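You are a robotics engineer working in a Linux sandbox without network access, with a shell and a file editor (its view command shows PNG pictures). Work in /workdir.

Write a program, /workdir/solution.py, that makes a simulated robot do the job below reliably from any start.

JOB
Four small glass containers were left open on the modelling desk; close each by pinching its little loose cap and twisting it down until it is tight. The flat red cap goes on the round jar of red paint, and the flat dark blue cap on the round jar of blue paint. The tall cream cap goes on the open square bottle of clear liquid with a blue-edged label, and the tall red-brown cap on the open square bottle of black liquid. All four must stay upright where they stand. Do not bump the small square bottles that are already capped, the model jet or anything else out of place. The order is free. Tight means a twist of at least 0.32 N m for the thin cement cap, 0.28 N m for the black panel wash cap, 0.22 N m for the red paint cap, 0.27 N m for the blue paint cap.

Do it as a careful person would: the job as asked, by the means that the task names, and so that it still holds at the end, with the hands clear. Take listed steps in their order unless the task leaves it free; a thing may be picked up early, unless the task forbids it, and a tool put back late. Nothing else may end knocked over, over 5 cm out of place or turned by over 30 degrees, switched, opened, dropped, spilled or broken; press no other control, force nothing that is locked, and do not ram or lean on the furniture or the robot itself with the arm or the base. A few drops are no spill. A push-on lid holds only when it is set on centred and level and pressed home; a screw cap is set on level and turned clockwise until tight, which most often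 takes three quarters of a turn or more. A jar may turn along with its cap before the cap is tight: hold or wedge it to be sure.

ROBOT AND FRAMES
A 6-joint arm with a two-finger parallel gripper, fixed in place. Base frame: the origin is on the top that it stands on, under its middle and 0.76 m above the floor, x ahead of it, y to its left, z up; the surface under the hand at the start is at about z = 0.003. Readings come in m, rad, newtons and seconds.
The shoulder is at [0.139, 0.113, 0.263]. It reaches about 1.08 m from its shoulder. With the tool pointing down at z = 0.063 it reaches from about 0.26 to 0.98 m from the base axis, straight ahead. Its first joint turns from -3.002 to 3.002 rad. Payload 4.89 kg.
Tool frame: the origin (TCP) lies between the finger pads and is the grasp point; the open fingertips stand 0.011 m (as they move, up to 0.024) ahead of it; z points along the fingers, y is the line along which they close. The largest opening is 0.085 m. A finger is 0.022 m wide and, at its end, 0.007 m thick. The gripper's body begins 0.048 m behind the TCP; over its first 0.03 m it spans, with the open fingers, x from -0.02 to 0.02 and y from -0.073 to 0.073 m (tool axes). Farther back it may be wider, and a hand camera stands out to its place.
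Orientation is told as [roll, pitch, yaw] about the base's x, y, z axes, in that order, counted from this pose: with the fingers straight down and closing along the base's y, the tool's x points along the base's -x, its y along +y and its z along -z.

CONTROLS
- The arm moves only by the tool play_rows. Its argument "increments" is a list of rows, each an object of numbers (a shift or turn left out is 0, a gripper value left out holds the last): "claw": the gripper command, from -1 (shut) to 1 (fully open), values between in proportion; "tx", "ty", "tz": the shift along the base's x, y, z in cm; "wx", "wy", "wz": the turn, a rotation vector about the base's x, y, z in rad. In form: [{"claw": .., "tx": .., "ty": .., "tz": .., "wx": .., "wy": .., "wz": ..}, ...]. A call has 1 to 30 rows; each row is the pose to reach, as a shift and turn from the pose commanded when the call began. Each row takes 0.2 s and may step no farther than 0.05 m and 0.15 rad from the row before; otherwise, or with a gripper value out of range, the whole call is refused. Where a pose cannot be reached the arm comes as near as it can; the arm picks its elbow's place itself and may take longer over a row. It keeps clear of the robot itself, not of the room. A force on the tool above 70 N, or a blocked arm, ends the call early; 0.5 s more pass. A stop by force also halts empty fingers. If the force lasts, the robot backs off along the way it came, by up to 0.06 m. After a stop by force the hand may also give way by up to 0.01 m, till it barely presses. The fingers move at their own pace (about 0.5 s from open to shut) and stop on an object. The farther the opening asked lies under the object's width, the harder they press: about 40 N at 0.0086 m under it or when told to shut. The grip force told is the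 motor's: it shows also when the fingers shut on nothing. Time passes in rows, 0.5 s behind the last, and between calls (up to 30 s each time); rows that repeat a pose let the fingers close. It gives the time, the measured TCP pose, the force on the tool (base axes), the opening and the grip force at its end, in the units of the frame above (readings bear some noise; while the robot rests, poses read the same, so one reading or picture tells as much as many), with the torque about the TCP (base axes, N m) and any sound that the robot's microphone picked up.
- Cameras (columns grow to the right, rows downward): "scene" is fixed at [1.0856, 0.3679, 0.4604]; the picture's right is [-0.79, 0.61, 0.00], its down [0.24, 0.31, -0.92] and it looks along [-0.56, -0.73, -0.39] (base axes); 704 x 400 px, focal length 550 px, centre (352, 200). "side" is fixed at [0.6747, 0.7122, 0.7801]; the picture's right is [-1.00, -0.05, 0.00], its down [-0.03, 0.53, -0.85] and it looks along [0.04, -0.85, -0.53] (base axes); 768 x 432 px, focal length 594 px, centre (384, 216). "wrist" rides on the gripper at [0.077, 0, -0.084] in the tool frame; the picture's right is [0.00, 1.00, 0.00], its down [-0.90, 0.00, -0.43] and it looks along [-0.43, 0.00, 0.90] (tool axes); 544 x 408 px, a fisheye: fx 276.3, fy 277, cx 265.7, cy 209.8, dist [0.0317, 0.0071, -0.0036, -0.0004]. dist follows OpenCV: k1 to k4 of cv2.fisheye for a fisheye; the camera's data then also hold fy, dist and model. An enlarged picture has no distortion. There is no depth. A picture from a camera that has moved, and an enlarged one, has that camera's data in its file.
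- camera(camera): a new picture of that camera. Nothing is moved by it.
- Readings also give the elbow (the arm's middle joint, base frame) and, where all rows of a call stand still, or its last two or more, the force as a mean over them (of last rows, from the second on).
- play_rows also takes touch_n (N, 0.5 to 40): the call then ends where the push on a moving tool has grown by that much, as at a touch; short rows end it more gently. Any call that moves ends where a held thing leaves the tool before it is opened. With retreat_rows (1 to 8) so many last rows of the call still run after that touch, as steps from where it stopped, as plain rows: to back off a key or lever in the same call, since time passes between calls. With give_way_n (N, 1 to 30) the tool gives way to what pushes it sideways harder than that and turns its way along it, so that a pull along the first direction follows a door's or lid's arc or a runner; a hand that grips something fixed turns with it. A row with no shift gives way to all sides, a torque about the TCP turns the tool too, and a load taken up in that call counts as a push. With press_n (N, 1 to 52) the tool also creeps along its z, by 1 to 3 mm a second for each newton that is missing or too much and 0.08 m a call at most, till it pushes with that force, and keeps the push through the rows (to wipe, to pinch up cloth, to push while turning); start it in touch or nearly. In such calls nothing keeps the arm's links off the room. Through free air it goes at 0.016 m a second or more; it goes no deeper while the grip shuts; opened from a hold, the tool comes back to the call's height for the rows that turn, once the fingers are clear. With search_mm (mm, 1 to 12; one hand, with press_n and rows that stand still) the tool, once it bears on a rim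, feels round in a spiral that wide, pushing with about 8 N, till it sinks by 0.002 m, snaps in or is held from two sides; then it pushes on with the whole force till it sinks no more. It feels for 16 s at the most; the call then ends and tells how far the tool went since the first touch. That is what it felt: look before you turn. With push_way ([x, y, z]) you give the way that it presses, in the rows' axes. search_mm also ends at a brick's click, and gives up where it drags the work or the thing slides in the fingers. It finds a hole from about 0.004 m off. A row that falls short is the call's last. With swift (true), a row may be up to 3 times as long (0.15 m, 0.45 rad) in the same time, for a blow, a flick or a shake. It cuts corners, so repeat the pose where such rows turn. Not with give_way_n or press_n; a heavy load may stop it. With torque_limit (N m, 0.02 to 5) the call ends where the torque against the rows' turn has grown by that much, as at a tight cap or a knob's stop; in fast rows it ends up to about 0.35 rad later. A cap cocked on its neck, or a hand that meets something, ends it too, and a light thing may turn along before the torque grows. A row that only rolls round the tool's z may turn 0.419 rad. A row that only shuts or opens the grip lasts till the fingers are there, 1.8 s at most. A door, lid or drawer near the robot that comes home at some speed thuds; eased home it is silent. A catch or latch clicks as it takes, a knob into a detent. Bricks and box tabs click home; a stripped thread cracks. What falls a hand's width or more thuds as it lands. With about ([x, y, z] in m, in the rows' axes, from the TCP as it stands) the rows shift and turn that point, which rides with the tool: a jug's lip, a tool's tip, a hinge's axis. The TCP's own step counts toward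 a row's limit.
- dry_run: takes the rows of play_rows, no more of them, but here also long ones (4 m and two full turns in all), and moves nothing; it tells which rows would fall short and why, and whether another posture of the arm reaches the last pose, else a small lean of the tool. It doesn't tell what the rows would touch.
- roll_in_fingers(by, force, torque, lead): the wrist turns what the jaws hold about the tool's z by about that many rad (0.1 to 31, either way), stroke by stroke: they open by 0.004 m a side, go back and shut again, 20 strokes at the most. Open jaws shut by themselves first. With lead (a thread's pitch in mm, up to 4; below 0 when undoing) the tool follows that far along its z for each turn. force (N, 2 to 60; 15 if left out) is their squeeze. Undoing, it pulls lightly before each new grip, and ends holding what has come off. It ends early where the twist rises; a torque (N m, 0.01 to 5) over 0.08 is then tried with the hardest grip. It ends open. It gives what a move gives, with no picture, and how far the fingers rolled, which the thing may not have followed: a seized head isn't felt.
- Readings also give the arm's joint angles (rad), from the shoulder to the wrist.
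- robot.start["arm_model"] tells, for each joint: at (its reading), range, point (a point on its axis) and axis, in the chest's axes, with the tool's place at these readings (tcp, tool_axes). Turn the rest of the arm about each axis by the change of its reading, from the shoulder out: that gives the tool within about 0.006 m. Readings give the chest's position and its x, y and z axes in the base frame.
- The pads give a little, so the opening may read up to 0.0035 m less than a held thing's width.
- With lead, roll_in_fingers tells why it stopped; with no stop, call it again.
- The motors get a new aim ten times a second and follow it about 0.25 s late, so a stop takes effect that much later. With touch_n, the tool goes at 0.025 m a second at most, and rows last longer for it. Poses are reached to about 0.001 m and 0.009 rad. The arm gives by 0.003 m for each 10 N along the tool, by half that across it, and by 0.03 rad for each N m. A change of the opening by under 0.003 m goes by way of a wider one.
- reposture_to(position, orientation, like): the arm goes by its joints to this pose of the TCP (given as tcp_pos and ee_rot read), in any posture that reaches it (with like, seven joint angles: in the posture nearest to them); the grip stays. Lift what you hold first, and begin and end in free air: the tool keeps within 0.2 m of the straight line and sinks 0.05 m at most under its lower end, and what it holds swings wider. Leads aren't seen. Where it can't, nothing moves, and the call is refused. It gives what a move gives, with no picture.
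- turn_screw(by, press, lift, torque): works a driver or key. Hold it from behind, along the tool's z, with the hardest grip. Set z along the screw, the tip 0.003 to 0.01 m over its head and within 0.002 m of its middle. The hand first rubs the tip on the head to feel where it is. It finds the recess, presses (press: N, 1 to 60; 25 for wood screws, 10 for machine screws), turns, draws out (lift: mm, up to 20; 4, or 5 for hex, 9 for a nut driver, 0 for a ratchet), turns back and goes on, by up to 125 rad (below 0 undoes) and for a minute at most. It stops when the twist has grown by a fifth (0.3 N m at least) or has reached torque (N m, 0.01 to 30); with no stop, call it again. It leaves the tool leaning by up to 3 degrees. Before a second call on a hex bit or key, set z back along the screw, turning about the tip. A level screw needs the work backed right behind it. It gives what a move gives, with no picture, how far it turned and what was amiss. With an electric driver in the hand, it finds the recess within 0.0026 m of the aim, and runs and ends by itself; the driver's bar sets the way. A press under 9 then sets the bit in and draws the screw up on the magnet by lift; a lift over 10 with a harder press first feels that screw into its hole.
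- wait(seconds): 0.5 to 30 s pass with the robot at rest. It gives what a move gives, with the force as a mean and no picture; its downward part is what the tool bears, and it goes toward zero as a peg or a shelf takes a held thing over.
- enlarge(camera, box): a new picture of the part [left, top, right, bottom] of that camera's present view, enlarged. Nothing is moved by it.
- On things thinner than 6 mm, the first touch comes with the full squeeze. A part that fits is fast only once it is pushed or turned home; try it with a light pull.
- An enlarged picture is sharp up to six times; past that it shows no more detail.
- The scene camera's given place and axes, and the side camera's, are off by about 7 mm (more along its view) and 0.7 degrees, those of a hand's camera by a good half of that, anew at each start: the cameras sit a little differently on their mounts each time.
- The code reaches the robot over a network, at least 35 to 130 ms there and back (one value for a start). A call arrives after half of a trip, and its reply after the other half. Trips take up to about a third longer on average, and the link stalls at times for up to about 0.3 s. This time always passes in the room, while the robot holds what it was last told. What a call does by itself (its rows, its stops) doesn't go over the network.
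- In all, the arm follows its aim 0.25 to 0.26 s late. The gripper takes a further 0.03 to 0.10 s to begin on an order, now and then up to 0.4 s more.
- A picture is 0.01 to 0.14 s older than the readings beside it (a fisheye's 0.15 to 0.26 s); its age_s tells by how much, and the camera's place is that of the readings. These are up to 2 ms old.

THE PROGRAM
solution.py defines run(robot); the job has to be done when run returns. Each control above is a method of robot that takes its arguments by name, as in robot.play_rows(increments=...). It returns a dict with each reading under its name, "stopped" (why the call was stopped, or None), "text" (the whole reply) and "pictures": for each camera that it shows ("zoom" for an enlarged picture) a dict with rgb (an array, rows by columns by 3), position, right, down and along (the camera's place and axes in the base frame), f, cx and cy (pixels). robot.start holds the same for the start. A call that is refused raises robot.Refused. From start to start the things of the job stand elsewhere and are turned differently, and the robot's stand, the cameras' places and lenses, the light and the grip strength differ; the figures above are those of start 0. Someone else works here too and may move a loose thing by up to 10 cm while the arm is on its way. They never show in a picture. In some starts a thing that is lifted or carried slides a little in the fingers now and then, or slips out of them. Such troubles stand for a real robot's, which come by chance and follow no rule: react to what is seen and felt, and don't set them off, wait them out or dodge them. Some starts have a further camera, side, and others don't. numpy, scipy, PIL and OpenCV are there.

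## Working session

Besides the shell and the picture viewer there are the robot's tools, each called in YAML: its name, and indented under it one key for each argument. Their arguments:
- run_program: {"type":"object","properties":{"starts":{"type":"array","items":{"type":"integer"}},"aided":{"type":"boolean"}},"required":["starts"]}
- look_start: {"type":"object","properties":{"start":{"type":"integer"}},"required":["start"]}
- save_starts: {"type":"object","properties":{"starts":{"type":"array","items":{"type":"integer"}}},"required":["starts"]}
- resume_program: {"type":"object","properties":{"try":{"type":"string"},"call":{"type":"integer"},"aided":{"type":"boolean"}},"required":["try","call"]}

Start 0 reads:
time: 0.0
tcp_pos: [0.5248, -0.1619, 0.3011]
ee_rot: [0.0, 0.0, 0.0]
force: [0.7, 0.4, -0.2]
ft_torque: [0.01, -0.03, 0.01]
width: 0.0853
finger_force: 0.1
joint angles: [-0.611, 0.021, 0.0, 1.927, 1.95, 1.571, -0.611]
elbow: [0.0726, -0.0009, 0.69]
chest position: [0.0001, 0.0003, 0.263]
chest axes: [[1.0, 0.0, 0.0], [0.0, 1.0, 0.0], [0.0, 0.0, 1.0]]
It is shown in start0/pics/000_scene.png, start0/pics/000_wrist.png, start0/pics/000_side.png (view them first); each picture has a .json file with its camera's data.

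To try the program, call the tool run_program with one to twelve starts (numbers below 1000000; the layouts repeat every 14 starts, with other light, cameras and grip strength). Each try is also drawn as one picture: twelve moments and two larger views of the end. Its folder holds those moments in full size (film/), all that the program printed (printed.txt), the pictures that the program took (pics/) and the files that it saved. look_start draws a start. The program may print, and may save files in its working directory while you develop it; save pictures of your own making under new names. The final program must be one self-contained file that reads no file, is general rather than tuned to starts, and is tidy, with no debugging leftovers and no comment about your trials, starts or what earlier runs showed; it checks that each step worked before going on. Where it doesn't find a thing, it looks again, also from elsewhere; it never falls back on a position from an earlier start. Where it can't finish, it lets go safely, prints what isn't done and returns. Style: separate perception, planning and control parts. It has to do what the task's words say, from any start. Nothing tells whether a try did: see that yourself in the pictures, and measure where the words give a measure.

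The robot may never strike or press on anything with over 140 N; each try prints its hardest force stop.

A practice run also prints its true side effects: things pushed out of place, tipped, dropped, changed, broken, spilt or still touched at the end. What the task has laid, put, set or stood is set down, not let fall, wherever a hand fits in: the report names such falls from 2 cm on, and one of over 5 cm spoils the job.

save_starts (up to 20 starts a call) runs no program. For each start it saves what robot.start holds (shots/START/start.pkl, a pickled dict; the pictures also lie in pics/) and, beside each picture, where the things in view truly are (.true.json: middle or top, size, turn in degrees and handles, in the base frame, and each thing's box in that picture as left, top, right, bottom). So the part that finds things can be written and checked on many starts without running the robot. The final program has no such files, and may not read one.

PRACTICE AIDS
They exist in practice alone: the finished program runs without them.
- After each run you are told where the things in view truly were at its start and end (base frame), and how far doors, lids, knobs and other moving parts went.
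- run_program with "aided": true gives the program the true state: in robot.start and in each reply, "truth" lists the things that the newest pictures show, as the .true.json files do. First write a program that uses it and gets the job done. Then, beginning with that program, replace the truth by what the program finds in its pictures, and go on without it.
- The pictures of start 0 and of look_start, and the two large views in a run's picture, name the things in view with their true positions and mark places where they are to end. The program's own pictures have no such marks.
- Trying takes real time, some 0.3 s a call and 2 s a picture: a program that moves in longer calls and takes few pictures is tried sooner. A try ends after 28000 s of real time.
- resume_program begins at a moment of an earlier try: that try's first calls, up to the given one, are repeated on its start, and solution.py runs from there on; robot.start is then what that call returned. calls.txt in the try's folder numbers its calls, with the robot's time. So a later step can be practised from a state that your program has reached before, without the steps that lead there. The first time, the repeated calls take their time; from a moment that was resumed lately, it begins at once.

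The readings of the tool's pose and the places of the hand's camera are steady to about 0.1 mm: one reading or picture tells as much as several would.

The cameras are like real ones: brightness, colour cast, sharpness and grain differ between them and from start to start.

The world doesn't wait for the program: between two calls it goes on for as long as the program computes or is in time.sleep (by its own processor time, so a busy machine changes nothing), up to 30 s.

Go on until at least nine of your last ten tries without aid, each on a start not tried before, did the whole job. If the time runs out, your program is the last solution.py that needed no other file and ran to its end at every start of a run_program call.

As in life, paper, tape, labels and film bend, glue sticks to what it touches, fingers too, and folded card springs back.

```bash
cd /workdir; ls -laR . | head -50; for f in start0/pics/*.json; do echo $f; cat $f; echo; done; nproc; free -g; python3 -c "import cv2, scipy, numpy; print(cv2.__version__, scipy.__version__, numpy.__version__)"; python3 --version; pip list 2>/dev/null
```

```text
.:
total 16
drwxr-xr-x  4 agent agent 4096 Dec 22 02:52 .
drwxr-xr-x 22 root  root  4096 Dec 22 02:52 ..
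drwxr-xr-x  2 agent agent 4096 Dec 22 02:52 pics
drwxr-xr-x  3 agent agent 4096 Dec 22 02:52 start0

./pics:
total 8
drwxr-xr-x 2 agent agent 4096 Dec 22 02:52 .
drwxr-xr-x 4 agent agent 4096 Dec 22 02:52 ..

./start0:
total 12
drwxr-xr-x 3 agent agent 4096 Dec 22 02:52 .
drwxr-xr-x 4 agent agent 4096 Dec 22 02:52 ..
drwxr-xr-x 2 agent agent 4096 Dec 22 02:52 pics

./start0/pics:
total 1200
drwxr-xr-x 2 agent agent   4096 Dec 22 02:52 .
drwxr-xr-x 3 agent agent   4096 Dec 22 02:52 ..
-rw-r--r-- 1 agent agent    198 Jan  1  1970 000_scene.json
-rw-r--r-- 1 agent agent 439809 Jan  1  1970 000_scene.png
-rw-r--r-- 1 agent agent    197 Jan  1  1970 000_side.json
-rw-r--r-- 1 agent agent 460463 Jan  1  1970 000_side.png
-rw-r--r-- 1 agent agent    271 Jan  1  1970 000_wrist.json
-rw-r--r-- 1 agent agent 299413 Jan  1  1970 000_wrist.png
start0/pics/000_scene.json
{"position": [1.0856, 0.3679, 0.4604], "right": [-0.7917, 0.6109, 0.0], "down": [0.2403, 0.3114, -0.9194], "along": [-0.5617, -0.7279, -0.3933], "f": 549.5, "cx": 352.0, "cy": 200.0, "age_s": 0.045}
start0/pics/000_side.json
{"position": [0.6747, 0.7122, 0.7801], "right": [-0.9989, -0.0475, 0.0], "down": [-0.025, 0.5263, -0.8499], "along": [0.0404, -0.849, -0.5269], "f": 593.5, "cx": 384.0, "cy": 216.0, "age_s": 0.019}
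start0/pics/000_wrist.json
{"position": [0.4477, -0.1628, 0.3856], "right": [-0.0002, 1.0, -0.0], "down": [0.9027, 0.0002, 0.4304], "along": [0.4304, 0.0001, -0.9027], "f": 276.3, "cx": 265.7, "cy": 209.8, "fy": 277.0, "dist": [0.0317, 0.0071, -0.0036, -0.0004], "model": "fisheye", "age_s": 0.211}
2
               total        used        free      shared  buff/cache   available
Mem:               3           0           3           0           0           3
Swap:              0           0           0
4.12.0 1.16.1 2.3.5
Python 3.13.15
```

View /workdir/start0/pics/000_scene.png

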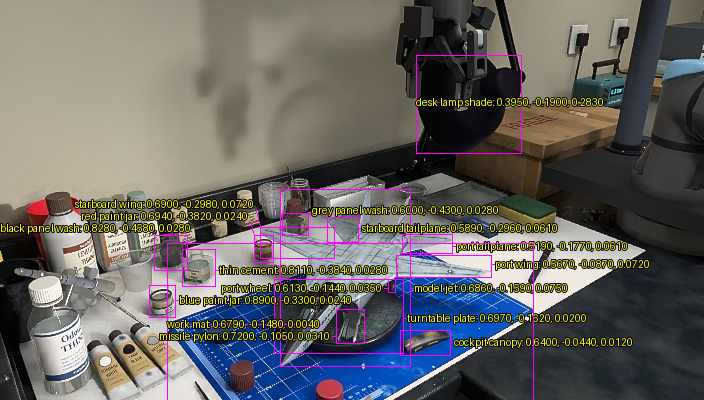

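View /workdir/start0/pics/000_wrist.png

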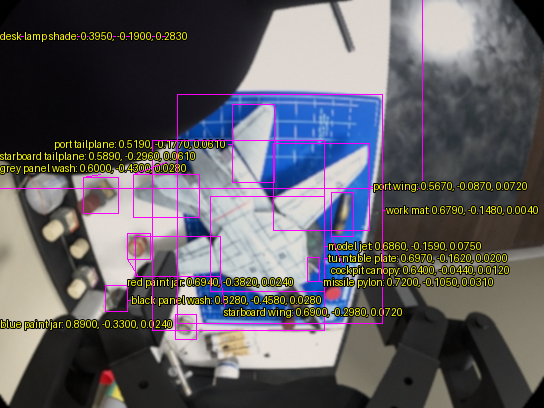

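View /workdir/start0/pics/000_side.png

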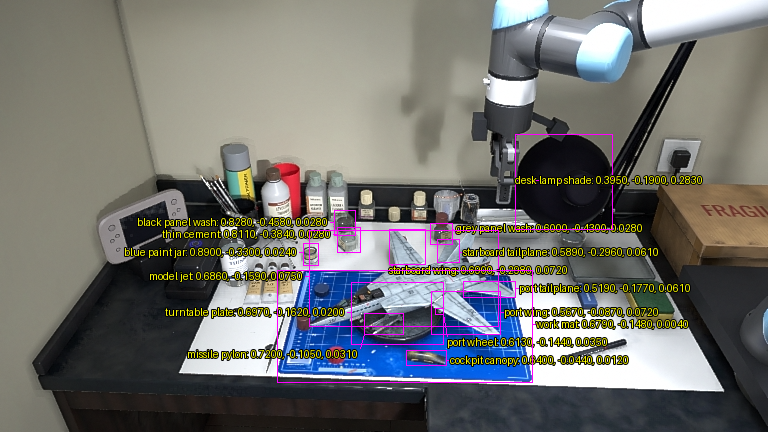

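save_starts:
  starts: [0,1,2,3,4,5,6,7,8,9,10,11,12,13]

```text
shots/0: start.pkl, pics/000_scene.true.json, pics/000_wrist.true.json, pics/000_side.true.json
shots/1: start.pkl, pics/000_scene.true.json, pics/000_wrist.true.json, pics/000_side.true.json
shots/2: start.pkl, pics/000_scene.true.json, pics/000_wrist.true.json, pics/000_side.true.json
shots/3: start.pkl, pics/000_scene.true.json, pics/000_wrist.true.json, pics/000_side.true.json
shots/4: start.pkl, pics/000_scene.true.json, pics/000_wrist.true.json, pics/000_side.true.json
shots/5: start.pkl, pics/000_scene.true.json, pics/000_wrist.true.json, pics/000_side.true.json
shots/6: start.pkl, pics/000_scene.true.json, pics/000_wrist.true.json, pics/000_side.true.json
shots/7: start.pkl, pics/000_scene.true.json, pics/000_wrist.true.json, pics/000_side.true.json
shots/8: start.pkl, pics/000_scene.true.json, pics/000_wrist.true.json, pics/000_side.true.json
shots/9: start.pkl, pics/000_scene.true.json, pics/000_wrist.true.json, pics/000_side.true.json
shots/10: start.pkl, pics/000_scene.true.json, pics/000_wrist.true.json, pics/000_side.true.json
shots/11: start.pkl, pics/000_scene.true.json, pics/000_wrist.true.json, pics/000_side.true.json
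shots/12: start.pkl, pics/000_scene.true.json, pics/000_wrist.true.json, pics/000_side.true.json
shots/13: start.pkl, pics/000_scene.true.json, pics/000_wrist.true.json, pics/000_side.true.json
```

```bash
cd /workdir; ls shots/0/pics; cat shots/0/pics/000_side.true.json; echo; python3 -c "
import pickle
s=pickle.load(open('shots/0/start.pkl','rb'))
for k,v in s.items():
    if k=='pictures':
        for c,p in v.items():
            print(c,{a:(b if a!='rgb' else b.shape) for a,b in p.items()})
    else: print(k,v)
"
```

```text
000_scene.json
000_scene.png
000_scene.true.json
000_side.json
000_side.png
000_side.true.json
000_wrist.json
000_wrist.png
000_wrist.true.json
{"time_s": 0.0, "things": [{"name": "black panel wash", "centre": [0.828, -0.458, 0.028], "size": [0.038, 0.037, 0.05], "yaw": -56.0, "tilt": 0, "foot_top_z": [0.003, 0.053], "box": [334, 210, 355, 235]}, {"name": "thin cement", "centre": [0.811, -0.384, 0.028], "size": [0.038, 0.037, 0.05], "yaw": 128.0, "tilt": 0, "foot_top_z": [0.003, 0.053], "box": [337, 227, 360, 252]}, {"name": "red paint jar", "centre": [0.694, -0.382, 0.024], "size": [0.032, 0.032, 0.042], "yaw": 23.0, "tilt": 0, "foot_top_z": [0.003, 0.045]}, {"name": "blue paint jar", "centre": [0.89, -0.33, 0.024], "size": [0.032, 0.032, 0.042], "yaw": 180.0, "tilt": 0, "foot_top_z": [0.003, 0.045], "box": [303, 243, 318, 265]}, {"name": "grey panel wash", "centre": [0.6, -0.43, 0.028], "size": [0.038, 0.037, 0.05], "yaw": -150.0, "tilt": 0, "foot_top_z": [0.003, 0.053], "box": [430, 223, 452, 244]}, {"name": "desk lamp shade", "centre": [0.395, -0.19, 0.283], "handles": [[0.393, -0.15, 0.299]], "moves": "turns", "axis": [1.0, 0.0, 0.0], "pivot": [0.352, -0.162, 0.306], "now": 0.0, "shut_open": [0.0, 45.0], "box": [515, 134, 612, 229]}, {"name":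 "port tailplane", "centre": [0.519, -0.177, 0.061], "handles": [[0.492, -0.18, 0.061]], "moves": "turns", "axis": [0.5, -0.86, 0.0], "pivot": [0.537, -0.192, 0.061], "now": 0.0, "shut_open": [0.0, 16.0], "box": [463, 281, 515, 297]}, {"name": "port wing", "centre": [0.567, -0.087, 0.072], "size": [0.061, 0.005, 0.132], "yaw": -138.0, "tilt": 90, "foot_top_z": [0.069, 0.075], "box": [431, 291, 500, 334]}, {"name": "model jet", "centre": [0.686, -0.159, 0.075], "size": [0.38, 0.134, 0.1], "yaw": -150.0, "tilt": 0, "foot_top_z": [0.025, 0.125], "box": [309, 230, 498, 326]}, {"name": "port wheel", "centre": [0.613, -0.144, 0.035], "size": [0.019, 0.019, 0.006], "yaw": -150.0, "tilt": 90, "foot_top_z": [0.025, 0.044], "box": [435, 308, 443, 314]}, {"name": "starboard tailplane", "centre": [0.589, -0.296, 0.061], "handles": [[0.573, -0.318, 0.061]], "moves": "turns", "axis": [0.5, -0.86, 0.0], "pivot": [0.584, -0.273, 0.061], "now": 0.0, "shut_open": [0.0, 16.0], "box": [437, 239, 459, 262]}, {"name": "starboard wing", "centre": [0.69, -0.298, 0.072], "size": [0.061, 0.005, 0.132], "yaw": 18.0, "tilt": 90, "foot_top_z": [0.069, 0.075], "box": [389, 229, 425, 264]}, {"name": "turntable plate", "centre": [0.697, -0.162, 0.02], "handles": [[0.667, -0.076, 0.02]], "moves": "turns", "axis": [0.0, 0.0, 1.0], "pivot": [0.697, -0.162, 0.015], "now": -0.0, "shut_open": [0.0, 360.0], "box": [351, 282, 443, 344]}, {"name": "cockpit canopy", "centre": [0.64, -0.044, 0.012], "size": [0.07, 0.02, 0.014], "yaw": 172.0, "tilt": 0, "foot_top_z": [0.005, 0.019], "box": [406, 350, 446, 365]}, {"name": "work mat", "centre": [0.679, -0.148, 0.004], "size": [0.441, 0.295, 0.002], "yaw": 180.0, "tilt": 0, "foot_top_z": [0.003, 0.005], "box": [277, 270, 532, 382]}, {"name": "missile pylon", "centre":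 [0.72, -0.105, 0.031], "size": [0.074, 0.028, 0.011], "yaw": -136.0, "tilt": 0, "foot_top_z": [0.025, 0.036], "box": [364, 313, 403, 334]}]}
stopped None
text time: 0.0
tcp_pos: [0.5248, -0.1619, 0.3011]
ee_rot: [0.0, 0.0, 0.0]
force: [0.7, 0.4, -0.2]
ft_torque: [0.01, -0.03, 0.01]
width: 0.0853
finger_force: 0.1
joint angles: [-0.611, 0.021, 0.0, 1.927, 1.95, 1.571, -0.611]
elbow: [0.0726, -0.0009, 0.69]
chest position: [0.0001, 0.0003, 0.263]
chest axes: [[1.0, 0.0, 0.0], [0.0, 1.0, 0.0], [0.0, 0.0, 1.0]]
time 0.0
tcp_pos [0.5248, -0.1619, 0.3011]
ee_rot [0.0, 0.0, 0.0]
force [0.7, 0.4, -0.2]
ft_torque [0.01, -0.03, 0.01]
width 0.0853
finger_force 0.1
joint angles [-0.611, 0.021, 0.0, 1.927, 1.95, 1.571, -0.611]
elbow [0.0726, -0.0009, 0.69]
chest position [0.0001, 0.0003, 0.263]
chest axes [[1.0, 0.0, 0.0], [0.0, 1.0, 0.0], [0.0, 0.0, 1.0]]
scene {'position': array([1.0856, 0.3679, 0.4604]), 'right': array([-0.7917,  0.6109,  0.    ]), 'down': array([ 0.2403,  0.3114, -0.9194]), 'along': array([-0.5617, -0.7279, -0.3933]), 'f': 549.5, 'cx': 352.0, 'cy': 200.0, 'age_s': 0.045, 'rgb': (400, 704, 3)}
wrist {'position': array([ 0.4477, -0.1628,  0.3856]), 'right': array([-2.e-04,  1.e+00, -0.e+00]), 'down': array([9.027e-01, 2.000e-04, 4.304e-01]), 'along': array([ 4.304e-01,  1.000e-04, -9.027e-01]), 'f': 276.3, 'cx': 265.7, 'cy': 209.8, 'fy': 277.0, 'dist': array([ 0.0317,  0.0071, -0.0036, -0.0004]), 'model': 'fisheye', 'age_s': 0.211, 'rgb': (408, 544, 3)}
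side {'position': array([0.6747, 0.7122, 0.7801]), 'right': array([-0.9989, -0.0475,  0.    ]), 'down': array([-0.025 ,  0.5263, -0.8499]), 'along': array([ 0.0404, -0.849 , -0.5269]), 'f': 593.5, 'cx': 384.0, 'cy': 216.0, 'age_s': 0.019, 'rgb': (432, 768, 3)}
arm_model {'at': [-0.61104, 0.02147, 0.0, 1.92772, 1.94918, 1.5708, -0.61087], 'range': [[-2.96706, 2.96706], [-1.65806, 1.95477], [0.0, 0.0], [0.03491, 2.86234], [-1.15192, 4.76475], [-2.96706, 2.96706], [-3.05433, 3.05433]], 'point': [[0.06, 0.0, 0.0], [0.1392, 0.113, 0.0], [0.1392, 0.113, 0.0], [0.0715, 0.0005, 0.4249], [0.3699, -0.2085, 0.2801], [0.4427, -0.1045, 0.2801], [0.5246, -0.1618, 0.1801]], 'axis': [[0.0, 0.0, 1.0], [0.5737, 0.8191, 0.0], [0.0, 0.0, 0.0], [0.5737, 0.8191, 0.0], [-0.5737, -0.8191, 0.0], [-0.8191, 0.5737, 0.0], [0.0, 0.0, -1.0]], 'slides': [False, False, False, False, False, False, False], 'tcp': [0.5246, -0.1618, 0.0381], 'tool_axes': [[-1.0, 0.0, 0.0], [0.0, 1.0, 0.0], [0.0, 0.0, -1.0]]}
```

```bash
cd /workdir; python3 -c "
import pickle,json,glob
for i in range(14):
    s=pickle.load(open(f'shots/{i}/start.pkl','rb'))
    print('---',i,s['tcp_pos'],s['ee_rot'],s['joint angles'],s['chest position'],list(s['pictures']), s['pictures']['scene']['position'], s['pictures']['scene']['f'], s['pictures']['wrist']['position'],s['pictures']['wrist']['f'])
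    T={}
    for f in glob.glob(f'shots/{i}/pics/*.true.json'):
        for t in json.load(open(f))['things']: T[t['name']]=t
    for n,t in sorted(T.items()):
        if any(k in n for k in ['port','starboard']): continue
        print('   ',n,t.get('centre'),t.get('size'),t.get('yaw'),t.get('foot_top_z'))
"
```

```text
--- 0 [0.5248, -0.1619, 0.3011] [0.0, 0.0, 0.0] [-0.611, 0.021, 0.0, 1.927, 1.95, 1.571, -0.611] [0.0001, 0.0003, 0.263] ['scene', 'wrist', 'side'] [1.0856 0.3679 0.4604] 549.5 [ 0.4477 -0.1628  0.3856] 276.3
    black panel wash [0.828, -0.458, 0.028] [0.038, 0.037, 0.05] -56.0 [0.003, 0.053]
    blue paint jar [0.89, -0.33, 0.024] [0.032, 0.032, 0.042] 180.0 [0.003, 0.045]
    cockpit canopy [0.64, -0.044, 0.012] [0.07, 0.02, 0.014] 172.0 [0.005, 0.019]
    desk lamp shade [0.395, -0.19, 0.283] None None None
    grey panel wash [0.6, -0.43, 0.028] [0.038, 0.037, 0.05] -150.0 [0.003, 0.053]
    missile pylon [0.72, -0.105, 0.031] [0.074, 0.028, 0.011] -136.0 [0.025, 0.036]
    model jet [0.686, -0.159, 0.075] [0.38, 0.134, 0.1] -150.0 [0.025, 0.125]
    red paint jar [0.694, -0.382, 0.024] [0.032, 0.032, 0.042] 23.0 [0.003, 0.045]
    thin cement [0.811, -0.384, 0.028] [0.038, 0.037, 0.05] 128.0 [0.003, 0.053]
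    turntable plate [0.697, -0.162, 0.02] None None None
    work mat [0.679, -0.148, 0.004] [0.441, 0.295, 0.002] 180.0 [0.003, 0.005]
--- 1 [0.4603, -0.4542, 0.2588] [0.0, 0.0, 0.0] [-1.072, 0.323, 0.0, 1.682, 2.005, 1.571, -1.072] [-0.0, 0.0, 0.263] ['scene', 'wrist', 'side'] [1.0741 0.4453 0.3024] 549.5 [ 0.3829 -0.4551  0.3432] 276.3
    black panel wash [0.772, -0.445, 0.028] [0.038, 0.037, 0.05] -167.0 [0.003, 0.053]
    blue paint jar [0.834, -0.456, 0.024] [0.032, 0.032, 0.042] -48.0 [0.003, 0.045]
    grey panel wash [0.6, -0.43, 0.028] [0.038, 0.037, 0.05] -150.0 [0.003, 0.053]
    paint stirrer [0.536, -0.528, 0.056] [0.004, 0.006, 0.112] 180.0 [0.003, 0.108]
    pipette [0.444, -0.457, 0.026] [0.01, 0.01, 0.126] -93.0 [0.017, 0.035]
    red paint jar [0.66, -0.354, 0.024] [0.032, 0.032, 0.042] 23.0 [0.003, 0.045]
    thin cement [0.698, -0.439, 0.028] [0.038, 0.037, 0.05] -98.0 [0.003, 0.053]
--- 2 [0.6099, 0.1601, 0.2958] [0.0, 0.0, 0.0] [0.047, 0.215, 0.0, 1.721, 1.937, 1.571, 0.047] [-0.0, -0.0002, 0.2631] ['scene', 'wrist', 'side'] [1.0965 0.4515 0.4892] 549.5 [0.5327 0.1593 0.3804] 276.3
    black panel wash [0.735, -0.45, 0.028] [0.038, 0.037, 0.05] -29.0 [0.003, 0.053]
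    blue paint jar [0.89, -0.33, 0.024] [0.032, 0.032, 0.042] 180.0 [0.003, 0.045]
    cockpit canopy [0.64, -0.044, 0.012] [0.07, 0.02, 0.014] 172.0 [0.005, 0.019]
    desk lamp shade [0.395, -0.19, 0.283] None None None
    grey panel wash [0.6, -0.43, 0.028] [0.038, 0.037, 0.05] -150.0 [0.003, 0.053]
    missile pylon [0.72, -0.105, 0.031] [0.074, 0.028, 0.011] -136.0 [0.025, 0.036]
    model jet [0.686, -0.159, 0.075] [0.38, 0.134, 0.1] -150.0 [0.025, 0.125]
    paint turntable [0.697, -0.162, 0.009] [0.164, 0.164, 0.008] -180.0 [0.005, 0.013]
    red paint cap [0.8, -0.04, 0.012] [0.031, 0.031, 0.013] 180.0 [0.005, 0.018]
    red paint jar [0.782, -0.384, 0.024] [0.032, 0.032, 0.042] 73.0 [0.003, 0.045]
    thin cement [0.831, -0.459, 0.028] [0.038, 0.037, 0.05] 71.0 [0.003, 0.053]
    turntable plate [0.697, -0.162, 0.02] None None None
    work mat [0.679, -0.148, 0.004] [0.441, 0.295, 0.002] 180.0 [0.003, 0.005]
--- 3 [0.3232, -0.347, 0.2845] [0.0, 0.0, 0.0] [-1.234, -0.103, 0.0, 2.093, 1.99, 1.571, -1.236] [0.0001, 0.0, 0.263] ['scene', 'wrist', 'side'] [0.5933 0.5673 0.3206] 549.5 [ 0.2463 -0.3476  0.3693] 276.3
    black panel wash [0.785, -0.346, 0.028] [0.038, 0.037, 0.05] -176.0 [0.003, 0.053]
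    blue paint jar [0.939, -0.112, 0.024] [0.032, 0.032, 0.042] 7.0 [0.003, 0.045]
    desk lamp arm [0.204, -0.402, 0.309] None None None
    desk lamp shade [0.395, -0.19, 0.283] None None None
    grey panel wash [0.6, -0.43, 0.028] [0.038, 0.037, 0.05] -150.0 [0.003, 0.053]
    paint dish [0.3, -0.43, 0.013] [0.062, 0.06, 0.021] 180.0 [0.003, 0.024]
    parts tray [0.245, -0.33, 0.012] [0.17, 0.11, 0.018] 180.0 [0.003, 0.021]
    pipette [0.439, -0.462, 0.019] [0.01, 0.01, 0.126] -92.0 [0.012, 0.026]
    red paint jar [0.758, -0.451, 0.024] [0.032, 0.032, 0.042] -13.0 [0.003, 0.045]
    sanding block [0.315, -0.225, 0.011] [0.065, 0.028, 0.016] -90.0 [0.003, 0.019]
    thin cement [0.828, -0.405, 0.028] [0.038, 0.037, 0.05] 58.0 [0.003, 0.053]
--- 4 [0.5458, 0.1539, 0.2956] [0.0, 0.0, 0.0] [0.04, 0.068, 0.0, 1.894, 1.962, 1.571, 0.04] [0.0003, 0.0001, 0.2631] ['scene', 'wrist', 'side'] [0.861  0.5878 0.4148] 549.5 [0.4693 0.1544 0.3804] 276.3
    black panel wash [0.677, -0.354, 0.028] [0.038, 0.037, 0.05] -159.0 [0.003, 0.053]
    blue paint jar [0.838, -0.427, 0.024] [0.032, 0.032, 0.042] 170.0 [0.003, 0.045]
    cockpit canopy [0.69, -0.044, 0.012] [0.07, 0.02, 0.014] 172.0 [0.005, 0.019]
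    desk lamp shade [0.445, -0.19, 0.283] None None None
    grey panel wash [0.65, -0.43, 0.028] [0.038, 0.037, 0.05] -150.0 [0.003, 0.053]
    lid [0.343, -0.092, 0.009] [0.012, 0.012, 0.039] 179.0 [0.003, 0.016]
    masking marker [0.393, -0.073, 0.009] [0.011, 0.011, 0.122] -180.0 [0.003, 0.015]
    missile pylon [0.77, -0.105, 0.031] [0.074, 0.028, 0.011] -136.0 [0.025, 0.036]
    model jet [0.736, -0.159, 0.075] [0.38, 0.134, 0.1] -150.0 [0.025, 0.125]
    red paint jar [0.767, -0.444, 0.024] [0.032, 0.032, 0.042] 127.0 [0.003, 0.045]
    thin cement [0.818, -0.352, 0.028] [0.038, 0.037, 0.05] -160.0 [0.003, 0.053]
--- 5 [0.2555, -0.3994, 0.299] [0.0, 0.0, -0.002] [-1.421, -0.094, 0.0, 2.044, 1.95, 1.571, -1.419] [0.0, 0.0001, 0.263] ['scene', 'wrist', 'side'] [1.0783 0.3561 0.5103] 549.5 [ 0.1796 -0.3992  0.3838] 276.3
    black panel wash [0.523, -0.403, 0.028] [0.038, 0.037, 0.05] 1.0 [0.003, 0.053]
    blue paint jar [0.89, -0.33, 0.024] [0.032, 0.032, 0.042] 180.0 [0.003, 0.045]
    desk lamp arm [0.204, -0.402, 0.309] None None None
    desk lamp plug [0.04, -0.574, 0.155] [0.036, 0.04, 0.043] 180.0 [0.135, 0.175]
    desk lamp shade [0.395, -0.19, 0.283] None None None
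    grey panel wash [0.6, -0.43, 0.028] [0.038, 0.037, 0.05] -150.0 [0.003, 0.053]
    paint dish [0.3, -0.43, 0.013] [0.062, 0.06, 0.021] 180.0 [0.003, 0.024]
    parts tray [0.245, -0.33, 0.012] [0.17, 0.11, 0.018] 180.0 [0.003, 0.021]
    pipette [0.441, -0.478, 0.024] [0.01, 0.01, 0.126] -93.0 [0.014, 0.034]
    red paint jar [0.733, -0.351, 0.024] [0.032, 0.032, 0.042] 38.0 [0.003, 0.045]
    thin cement [0.83, -0.393, 0.028] [0.038, 0.037, 0.05] -163.0 [0.003, 0.053]
--- 6 [0.7576, 0.2089, 0.1555] [0.0, 0.0, 0.0] [0.106, 0.698, 0.0, 1.381, 2.08, 1.571, 0.105] [0.0001, 0.0, 0.263] ['scene', 'wrist', 'side'] [-0.0271 -0.4176  0.4869] 549.5 [0.6815 0.2095 0.2402] 276.3
    black panel wash [0.723, -0.425, 0.028] [0.038, 0.037, 0.05] -47.0 [0.003, 0.053]
    black panel wash cap [0.87, -0.12, 0.018] [0.027, 0.027, 0.026] 180.0 [0.005, 0.031]
    blue paint jar [0.883, -0.356, 0.024] [0.032, 0.032, 0.042] -91.0 [0.003, 0.045]
    cockpit canopy [0.64, -0.044, 0.012] [0.07, 0.02, 0.014] 172.0 [0.005, 0.019]
    fine brush [0.915, -0.078, 0.006] [0.005, 0.005, 0.164] 179.0 [0.003, 0.009]
    grey panel wash [0.6, -0.43, 0.028] [0.038, 0.037, 0.05] -150.0 [0.003, 0.053]
    missile pylon [0.72, -0.105, 0.031] [0.074, 0.028, 0.011] -136.0 [0.025, 0.036]
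    model jet [0.686, -0.159, 0.075] [0.38, 0.134, 0.1] -150.0 [0.025, 0.125]
    paint turntable [0.697, -0.162, 0.009] [0.164, 0.164, 0.008] -180.0 [0.005, 0.013]
    red paint cap [0.8, -0.04, 0.012] [0.031, 0.031, 0.013] 180.0 [0.005, 0.018]
    red paint jar [0.668, -0.357, 0.024] [0.032, 0.032, 0.042] 99.0 [0.003, 0.045]
    thin cement [0.826, -0.404, 0.028] [0.038, 0.037, 0.05] 42.0 [0.003, 0.053]
    turntable plate [0.697, -0.162, 0.02] None None None
    work mat [0.679, -0.148, 0.004] [0.441, 0.295, 0.002] 180.0 [0.003, 0.005]
--- 7 [0.4992, -0.2957, 0.2788] [0.0, 0.0, 0.001] [-0.848, 0.133, 0.0, 1.869, 2.0, 1.571, -0.848] [0.0002, -0.0001, 0.2631] ['scene', 'wrist', 'side'] [0.9713 0.479  0.3177] 549.5 [ 0.4234 -0.2961  0.3637] 276.3
    black panel wash [0.734, -0.383, 0.028] [0.038, 0.037, 0.05] -16.0 [0.003, 0.053]
    blue paint jar [0.89, -0.33, 0.024] [0.032, 0.032, 0.042] 180.0 [0.003, 0.045]
    desk lamp shade [0.395, -0.19, 0.283] None None None
    grey panel wash [0.6, -0.43, 0.028] [0.038, 0.037, 0.05] -150.0 [0.003, 0.053]
    grey panel wash cap [0.6, -0.43, 0.056] [0.027, 0.027, 0.026] -150.0 [0.043, 0.069]
    model jet [0.686, -0.159, 0.075] [0.38, 0.134, 0.1] -150.0 [0.025, 0.125]
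    pipette [0.442, -0.469, 0.036] [0.01, 0.01, 0.126] -92.0 [0.03, 0.043]
    red paint jar [0.533, -0.39, 0.024] [0.032, 0.032, 0.042] -147.0 [0.003, 0.045]
    thin cement [0.638, -0.358, 0.028] [0.038, 0.037, 0.05] 170.0 [0.003, 0.053]
--- 8 [0.4296, 0.1633, 0.2575] [0.0, 0.0, 0.0] [0.079, -0.154, 0.0, 2.211, 2.058, 1.571, 0.079] [-0.0, 0.0001, 0.263] ['scene', 'wrist', 'side'] [0.7191 0.6459 0.4411] 549.5 [0.3533 0.1636 0.3423] 276.3
    black panel wash [0.767, -0.473, 0.028] [0.038, 0.037, 0.05] -133.0 [0.003, 0.053]
    blue paint jar [0.89, -0.33, 0.024] [0.032, 0.032, 0.042] 180.0 [0.003, 0.045]
    cockpit canopy [0.64, -0.044, 0.012] [0.07, 0.02, 0.014] 172.0 [0.005, 0.019]
    desk lamp shade [0.395, -0.19, 0.283] None None None
    grey panel wash [0.6, -0.43, 0.028] [0.038, 0.037, 0.05] -150.0 [0.003, 0.053]
    lid [0.293, -0.092, 0.009] [0.012, 0.012, 0.039] 179.0 [0.003, 0.016]
    masking marker [0.343, -0.073, 0.009] [0.011, 0.011, 0.122] -180.0 [0.003, 0.015]
    red paint jar [0.701, -0.411, 0.024] [0.032, 0.032, 0.042] -46.0 [0.003, 0.045]
    thin cement [0.823, -0.369, 0.028] [0.038, 0.037, 0.05] -147.0 [0.003, 0.053]
--- 9 [0.5765, -0.1236, 0.2756] [0.0, 0.0, 0.0] [-0.49, 0.138, 0.0, 1.869, 2.009, 1.571, -0.49] [-0.0001, -0.0001, 0.263] ['scene', 'wrist', 'side'] [0.8235 0.511  0.3649] 549.5 [ 0.499  -0.1237  0.3599] 276.3
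    black panel wash [0.622, -0.363, 0.028] [0.038, 0.037, 0.05] 76.0 [0.003, 0.053]
    blue paint jar [0.756, -0.41, 0.024] [0.032, 0.032, 0.042] -146.0 [0.003, 0.045]
    cockpit canopy [0.64, -0.044, 0.012] [0.07, 0.02, 0.014] 172.0 [0.005, 0.019]
    desk lamp shade [0.395, -0.19, 0.283] None None None
    grey panel wash [0.6, -0.43, 0.028] [0.038, 0.037, 0.05] -150.0 [0.003, 0.053]
    missile pylon [0.72, -0.105, 0.031] [0.074, 0.028, 0.011] -136.0 [0.025, 0.036]
    model jet [0.686, -0.159, 0.075] [0.38, 0.134, 0.1] -150.0 [0.025, 0.125]
    red paint jar [0.664, -0.475, 0.024] [0.032, 0.032, 0.042] 88.0 [0.003, 0.045]
    thin cement [0.817, -0.407, 0.028] [0.038, 0.037, 0.05] -103.0 [0.003, 0.053]
    turntable plate [0.697, -0.162, 0.02] None None None
    work mat [0.679, -0.148, 0.004] [0.441, 0.295, 0.002] 180.0 [0.003, 0.005]
--- 10 [0.5325, 0.0803, 0.2606] [0.0, 0.0, -0.002] [-0.115, 0.035, 0.0, 2.028, 2.061, 1.571, -0.113] [-0.0, 0.0, 0.263] ['scene', 'wrist', 'side'] [1.1792 0.3527 0.4087] 549.5 [0.4558 0.0811 0.3456] 276.3
    black panel wash [0.792, -0.352, 0.028] [0.038, 0.037, 0.05] -20.0 [0.003, 0.053]
    blue paint jar [0.874, -0.366, 0.024] [0.032, 0.032, 0.042] 173.0 [0.003, 0.045]
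    cockpit canopy [0.64, -0.045, 0.012] [0.07, 0.02, 0.014] 172.0 [0.005, 0.019]
    desk lamp shade [0.395, -0.19, 0.283] None None None
    grey panel wash [0.6, -0.43, 0.028] [0.038, 0.037, 0.05] -150.0 [0.003, 0.053]
    masking marker [0.343, -0.073, 0.009] [0.011, 0.011, 0.122] -180.0 [0.003, 0.015]
    missile pylon [0.72, -0.105, 0.031] [0.074, 0.028, 0.011] -136.0 [0.025, 0.036]
    model jet [0.686, -0.16, 0.075] [0.38, 0.134, 0.1] -150.0 [0.025, 0.125]
    red paint cap [0.8, -0.04, 0.012] [0.031, 0.031, 0.013] 180.0 [0.005, 0.018]
    red paint jar [0.698, -0.412, 0.024] [0.032, 0.032, 0.042] -85.0 [0.003, 0.045]
    thin cement [0.78, -0.475, 0.028] [0.038, 0.037, 0.05] 166.0 [0.003, 0.053]
    turntable plate [0.697, -0.162, 0.02] None None None
    work mat [0.679, -0.148, 0.004] [0.441, 0.295, 0.002] 180.0 [0.003, 0.005]
--- 11 [0.4311, 0.0429, 0.2382] [0.0, 0.0, -0.002] [-0.251, -0.213, 0.0, 2.314, 2.101, 1.571, -0.25] [0.0001, 0.0, 0.2629] ['scene', 'wrist', 'side'] [0.8279 0.5384 0.3797] 549.5 [0.3532 0.0428 0.323 ] 276.3
    black panel wash [0.792, -0.356, 0.028] [0.038, 0.037, 0.05] -176.0 [0.003, 0.053]
    blue paint jar [0.89, -0.33, 0.024] [0.032, 0.032, 0.042] 180.0 [0.003, 0.045]
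    cockpit canopy [0.64, -0.045, 0.012] [0.07, 0.02, 0.014] 172.0 [0.005, 0.019]
    desk lamp shade [0.395, -0.19, 0.283] None None None
    grey panel wash [0.6, -0.43, 0.028] [0.038, 0.037, 0.05] -150.0 [0.003, 0.053]
    lid [0.293, -0.093, 0.009] [0.012, 0.012, 0.039] 179.0 [0.003, 0.016]
    masking marker [0.343, -0.073, 0.009] [0.011, 0.011, 0.122] -180.0 [0.003, 0.015]
    missile pylon [0.72, -0.105, 0.031] [0.074, 0.028, 0.011] -136.0 [0.025, 0.036]
    model jet [0.686, -0.16, 0.075] [0.38, 0.134, 0.1] -150.0 [0.025, 0.125]
    red paint jar [0.615, -0.368, 0.024] [0.032, 0.032, 0.042] -30.0 [0.003, 0.045]
    sanding block [0.315, -0.225, 0.011] [0.065, 0.028, 0.016] -90.0 [0.003, 0.019]
    thin cement [0.659, -0.44, 0.028] [0.038, 0.037, 0.05] -3.0 [0.003, 0.053]
    work mat [0.679, -0.148, 0.004] [0.441, 0.295, 0.002] 180.0 [0.003, 0.005]
--- 12 [0.606, 0.1087, 0.2991] [0.0, 0.0, -0.002] [-0.045, 0.176, 0.0, 1.761, 1.937, 1.571, -0.045] [0.0001, 0.0001, 0.263] ['scene', 'wrist', 'side'] [0.8094 0.5591 0.3437] 549.5 [0.5291 0.1093 0.3836] 276.3
    black panel wash [0.774, -0.375, 0.028] [0.038, 0.037, 0.05] 13.0 [0.003, 0.053]
    blue paint jar [0.89, -0.33, 0.024] [0.032, 0.032, 0.042] 180.0 [0.003, 0.045]
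    cockpit canopy [0.64, -0.045, 0.012] [0.07, 0.02, 0.014] 172.0 [0.005, 0.019]
    desk lamp shade [0.395, -0.19, 0.283] None None None
    grey panel wash [0.6, -0.43, 0.028] [0.038, 0.037, 0.05] -150.0 [0.003, 0.053]
    missile pylon [0.72, -0.105, 0.031] [0.074, 0.028, 0.011] -136.0 [0.025, 0.036]
    model jet [0.686, -0.16, 0.075] [0.38, 0.134, 0.1] -150.0 [0.025, 0.125]
    paint turntable [0.697, -0.162, 0.009] [0.164, 0.164, 0.008] 180.0 [0.005, 0.013]
    red paint cap [0.8, -0.04, 0.012] [0.031, 0.031, 0.013] 180.0 [0.005, 0.018]
    red paint jar [0.748, -0.455, 0.024] [0.032, 0.032, 0.042] 73.0 [0.003, 0.045]
    thin cement [0.628, -0.357, 0.028] [0.038, 0.037, 0.05] 154.0 [0.003, 0.053]
    turntable plate [0.697, -0.162, 0.02] None None None
    work mat [0.679, -0.148, 0.004] [0.441, 0.295, 0.002] 180.0 [0.003, 0.005]
--- 13 [0.1272, 0.0562, 0.353] [-0.395, 0.565, 0.246] [0.23, -0.719, 0.0, 2.258, 0.981, 1.972, -0.016] [-0.0, 0.0001, 0.2633] ['scene', 'wrist', 'side'] [0.3285 1.0615 0.3962] 549.5 [0.0981 0.0819 0.4604] 276.3
    black panel wash [0.8, 0.261, 0.028] [0.038, 0.037, 0.05] -167.0 [0.003, 0.053]
    blue paint jar [0.863, 0.396, 0.024] [0.032, 0.032, 0.042] -135.0 [0.003, 0.045]
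    desk lamp arm [0.429, -0.14, 0.309] None None None
    desk lamp shade [0.413, 0.145, 0.283] None None None
    grey panel wash [0.728, 0.12, 0.028] [0.038, 0.037, 0.05] -105.0 [0.003, 0.053]
    lid [0.273, 0.142, 0.009] [0.012, 0.012, 0.039] -136.0 [0.003, 0.016]
    masking marker [0.294, 0.191, 0.009] [0.011, 0.011, 0.122] -135.0 [0.003, 0.015]
    red paint jar [0.658, 0.091, 0.024] [0.032, 0.032, 0.042] -23.0 [0.003, 0.045]
    sanding block [0.382, 0.064, 0.011] [0.065, 0.028, 0.016] -45.0 [0.003, 0.019]
    sponge [0.286, -0.004, 0.019] None None None
    thin cement [0.842, 0.203, 0.028] [0.038, 0.037, 0.05] -175.0 [0.003, 0.053]
```

```bash
cd /workdir; mkdir -p tmp; python3 -c "
import pickle,cv2,numpy as np
for cam in ['scene','side','wrist']:
    ims=[]
    for i in range(14):
        s=pickle.load(open(f'shots/{i}/start.pkl','rb'))
        im=s['pictures'][cam]['rgb'][:,:,::-1].copy()
        cv2.putText(im,str(i),(10,30),0,1,(0,255,255),2)
        ims.append(im)
    print(cam,set(x.shape for x in ims))
    for k in range(0,14,6):
        sub=ims[k:k+6]
        while len(sub)<6: sub.append(np.zeros_like(ims[0]))
        cv2.imwrite(f'tmp/{cam}_{k}.png',np.vstack([np.hstack(sub[j:j+2]) for j in (0,2,4)]))
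"
```

```text
scene {(400, 704, 3)}
side {(432, 768, 3)}
wrist {(408, 544, 3)}
```

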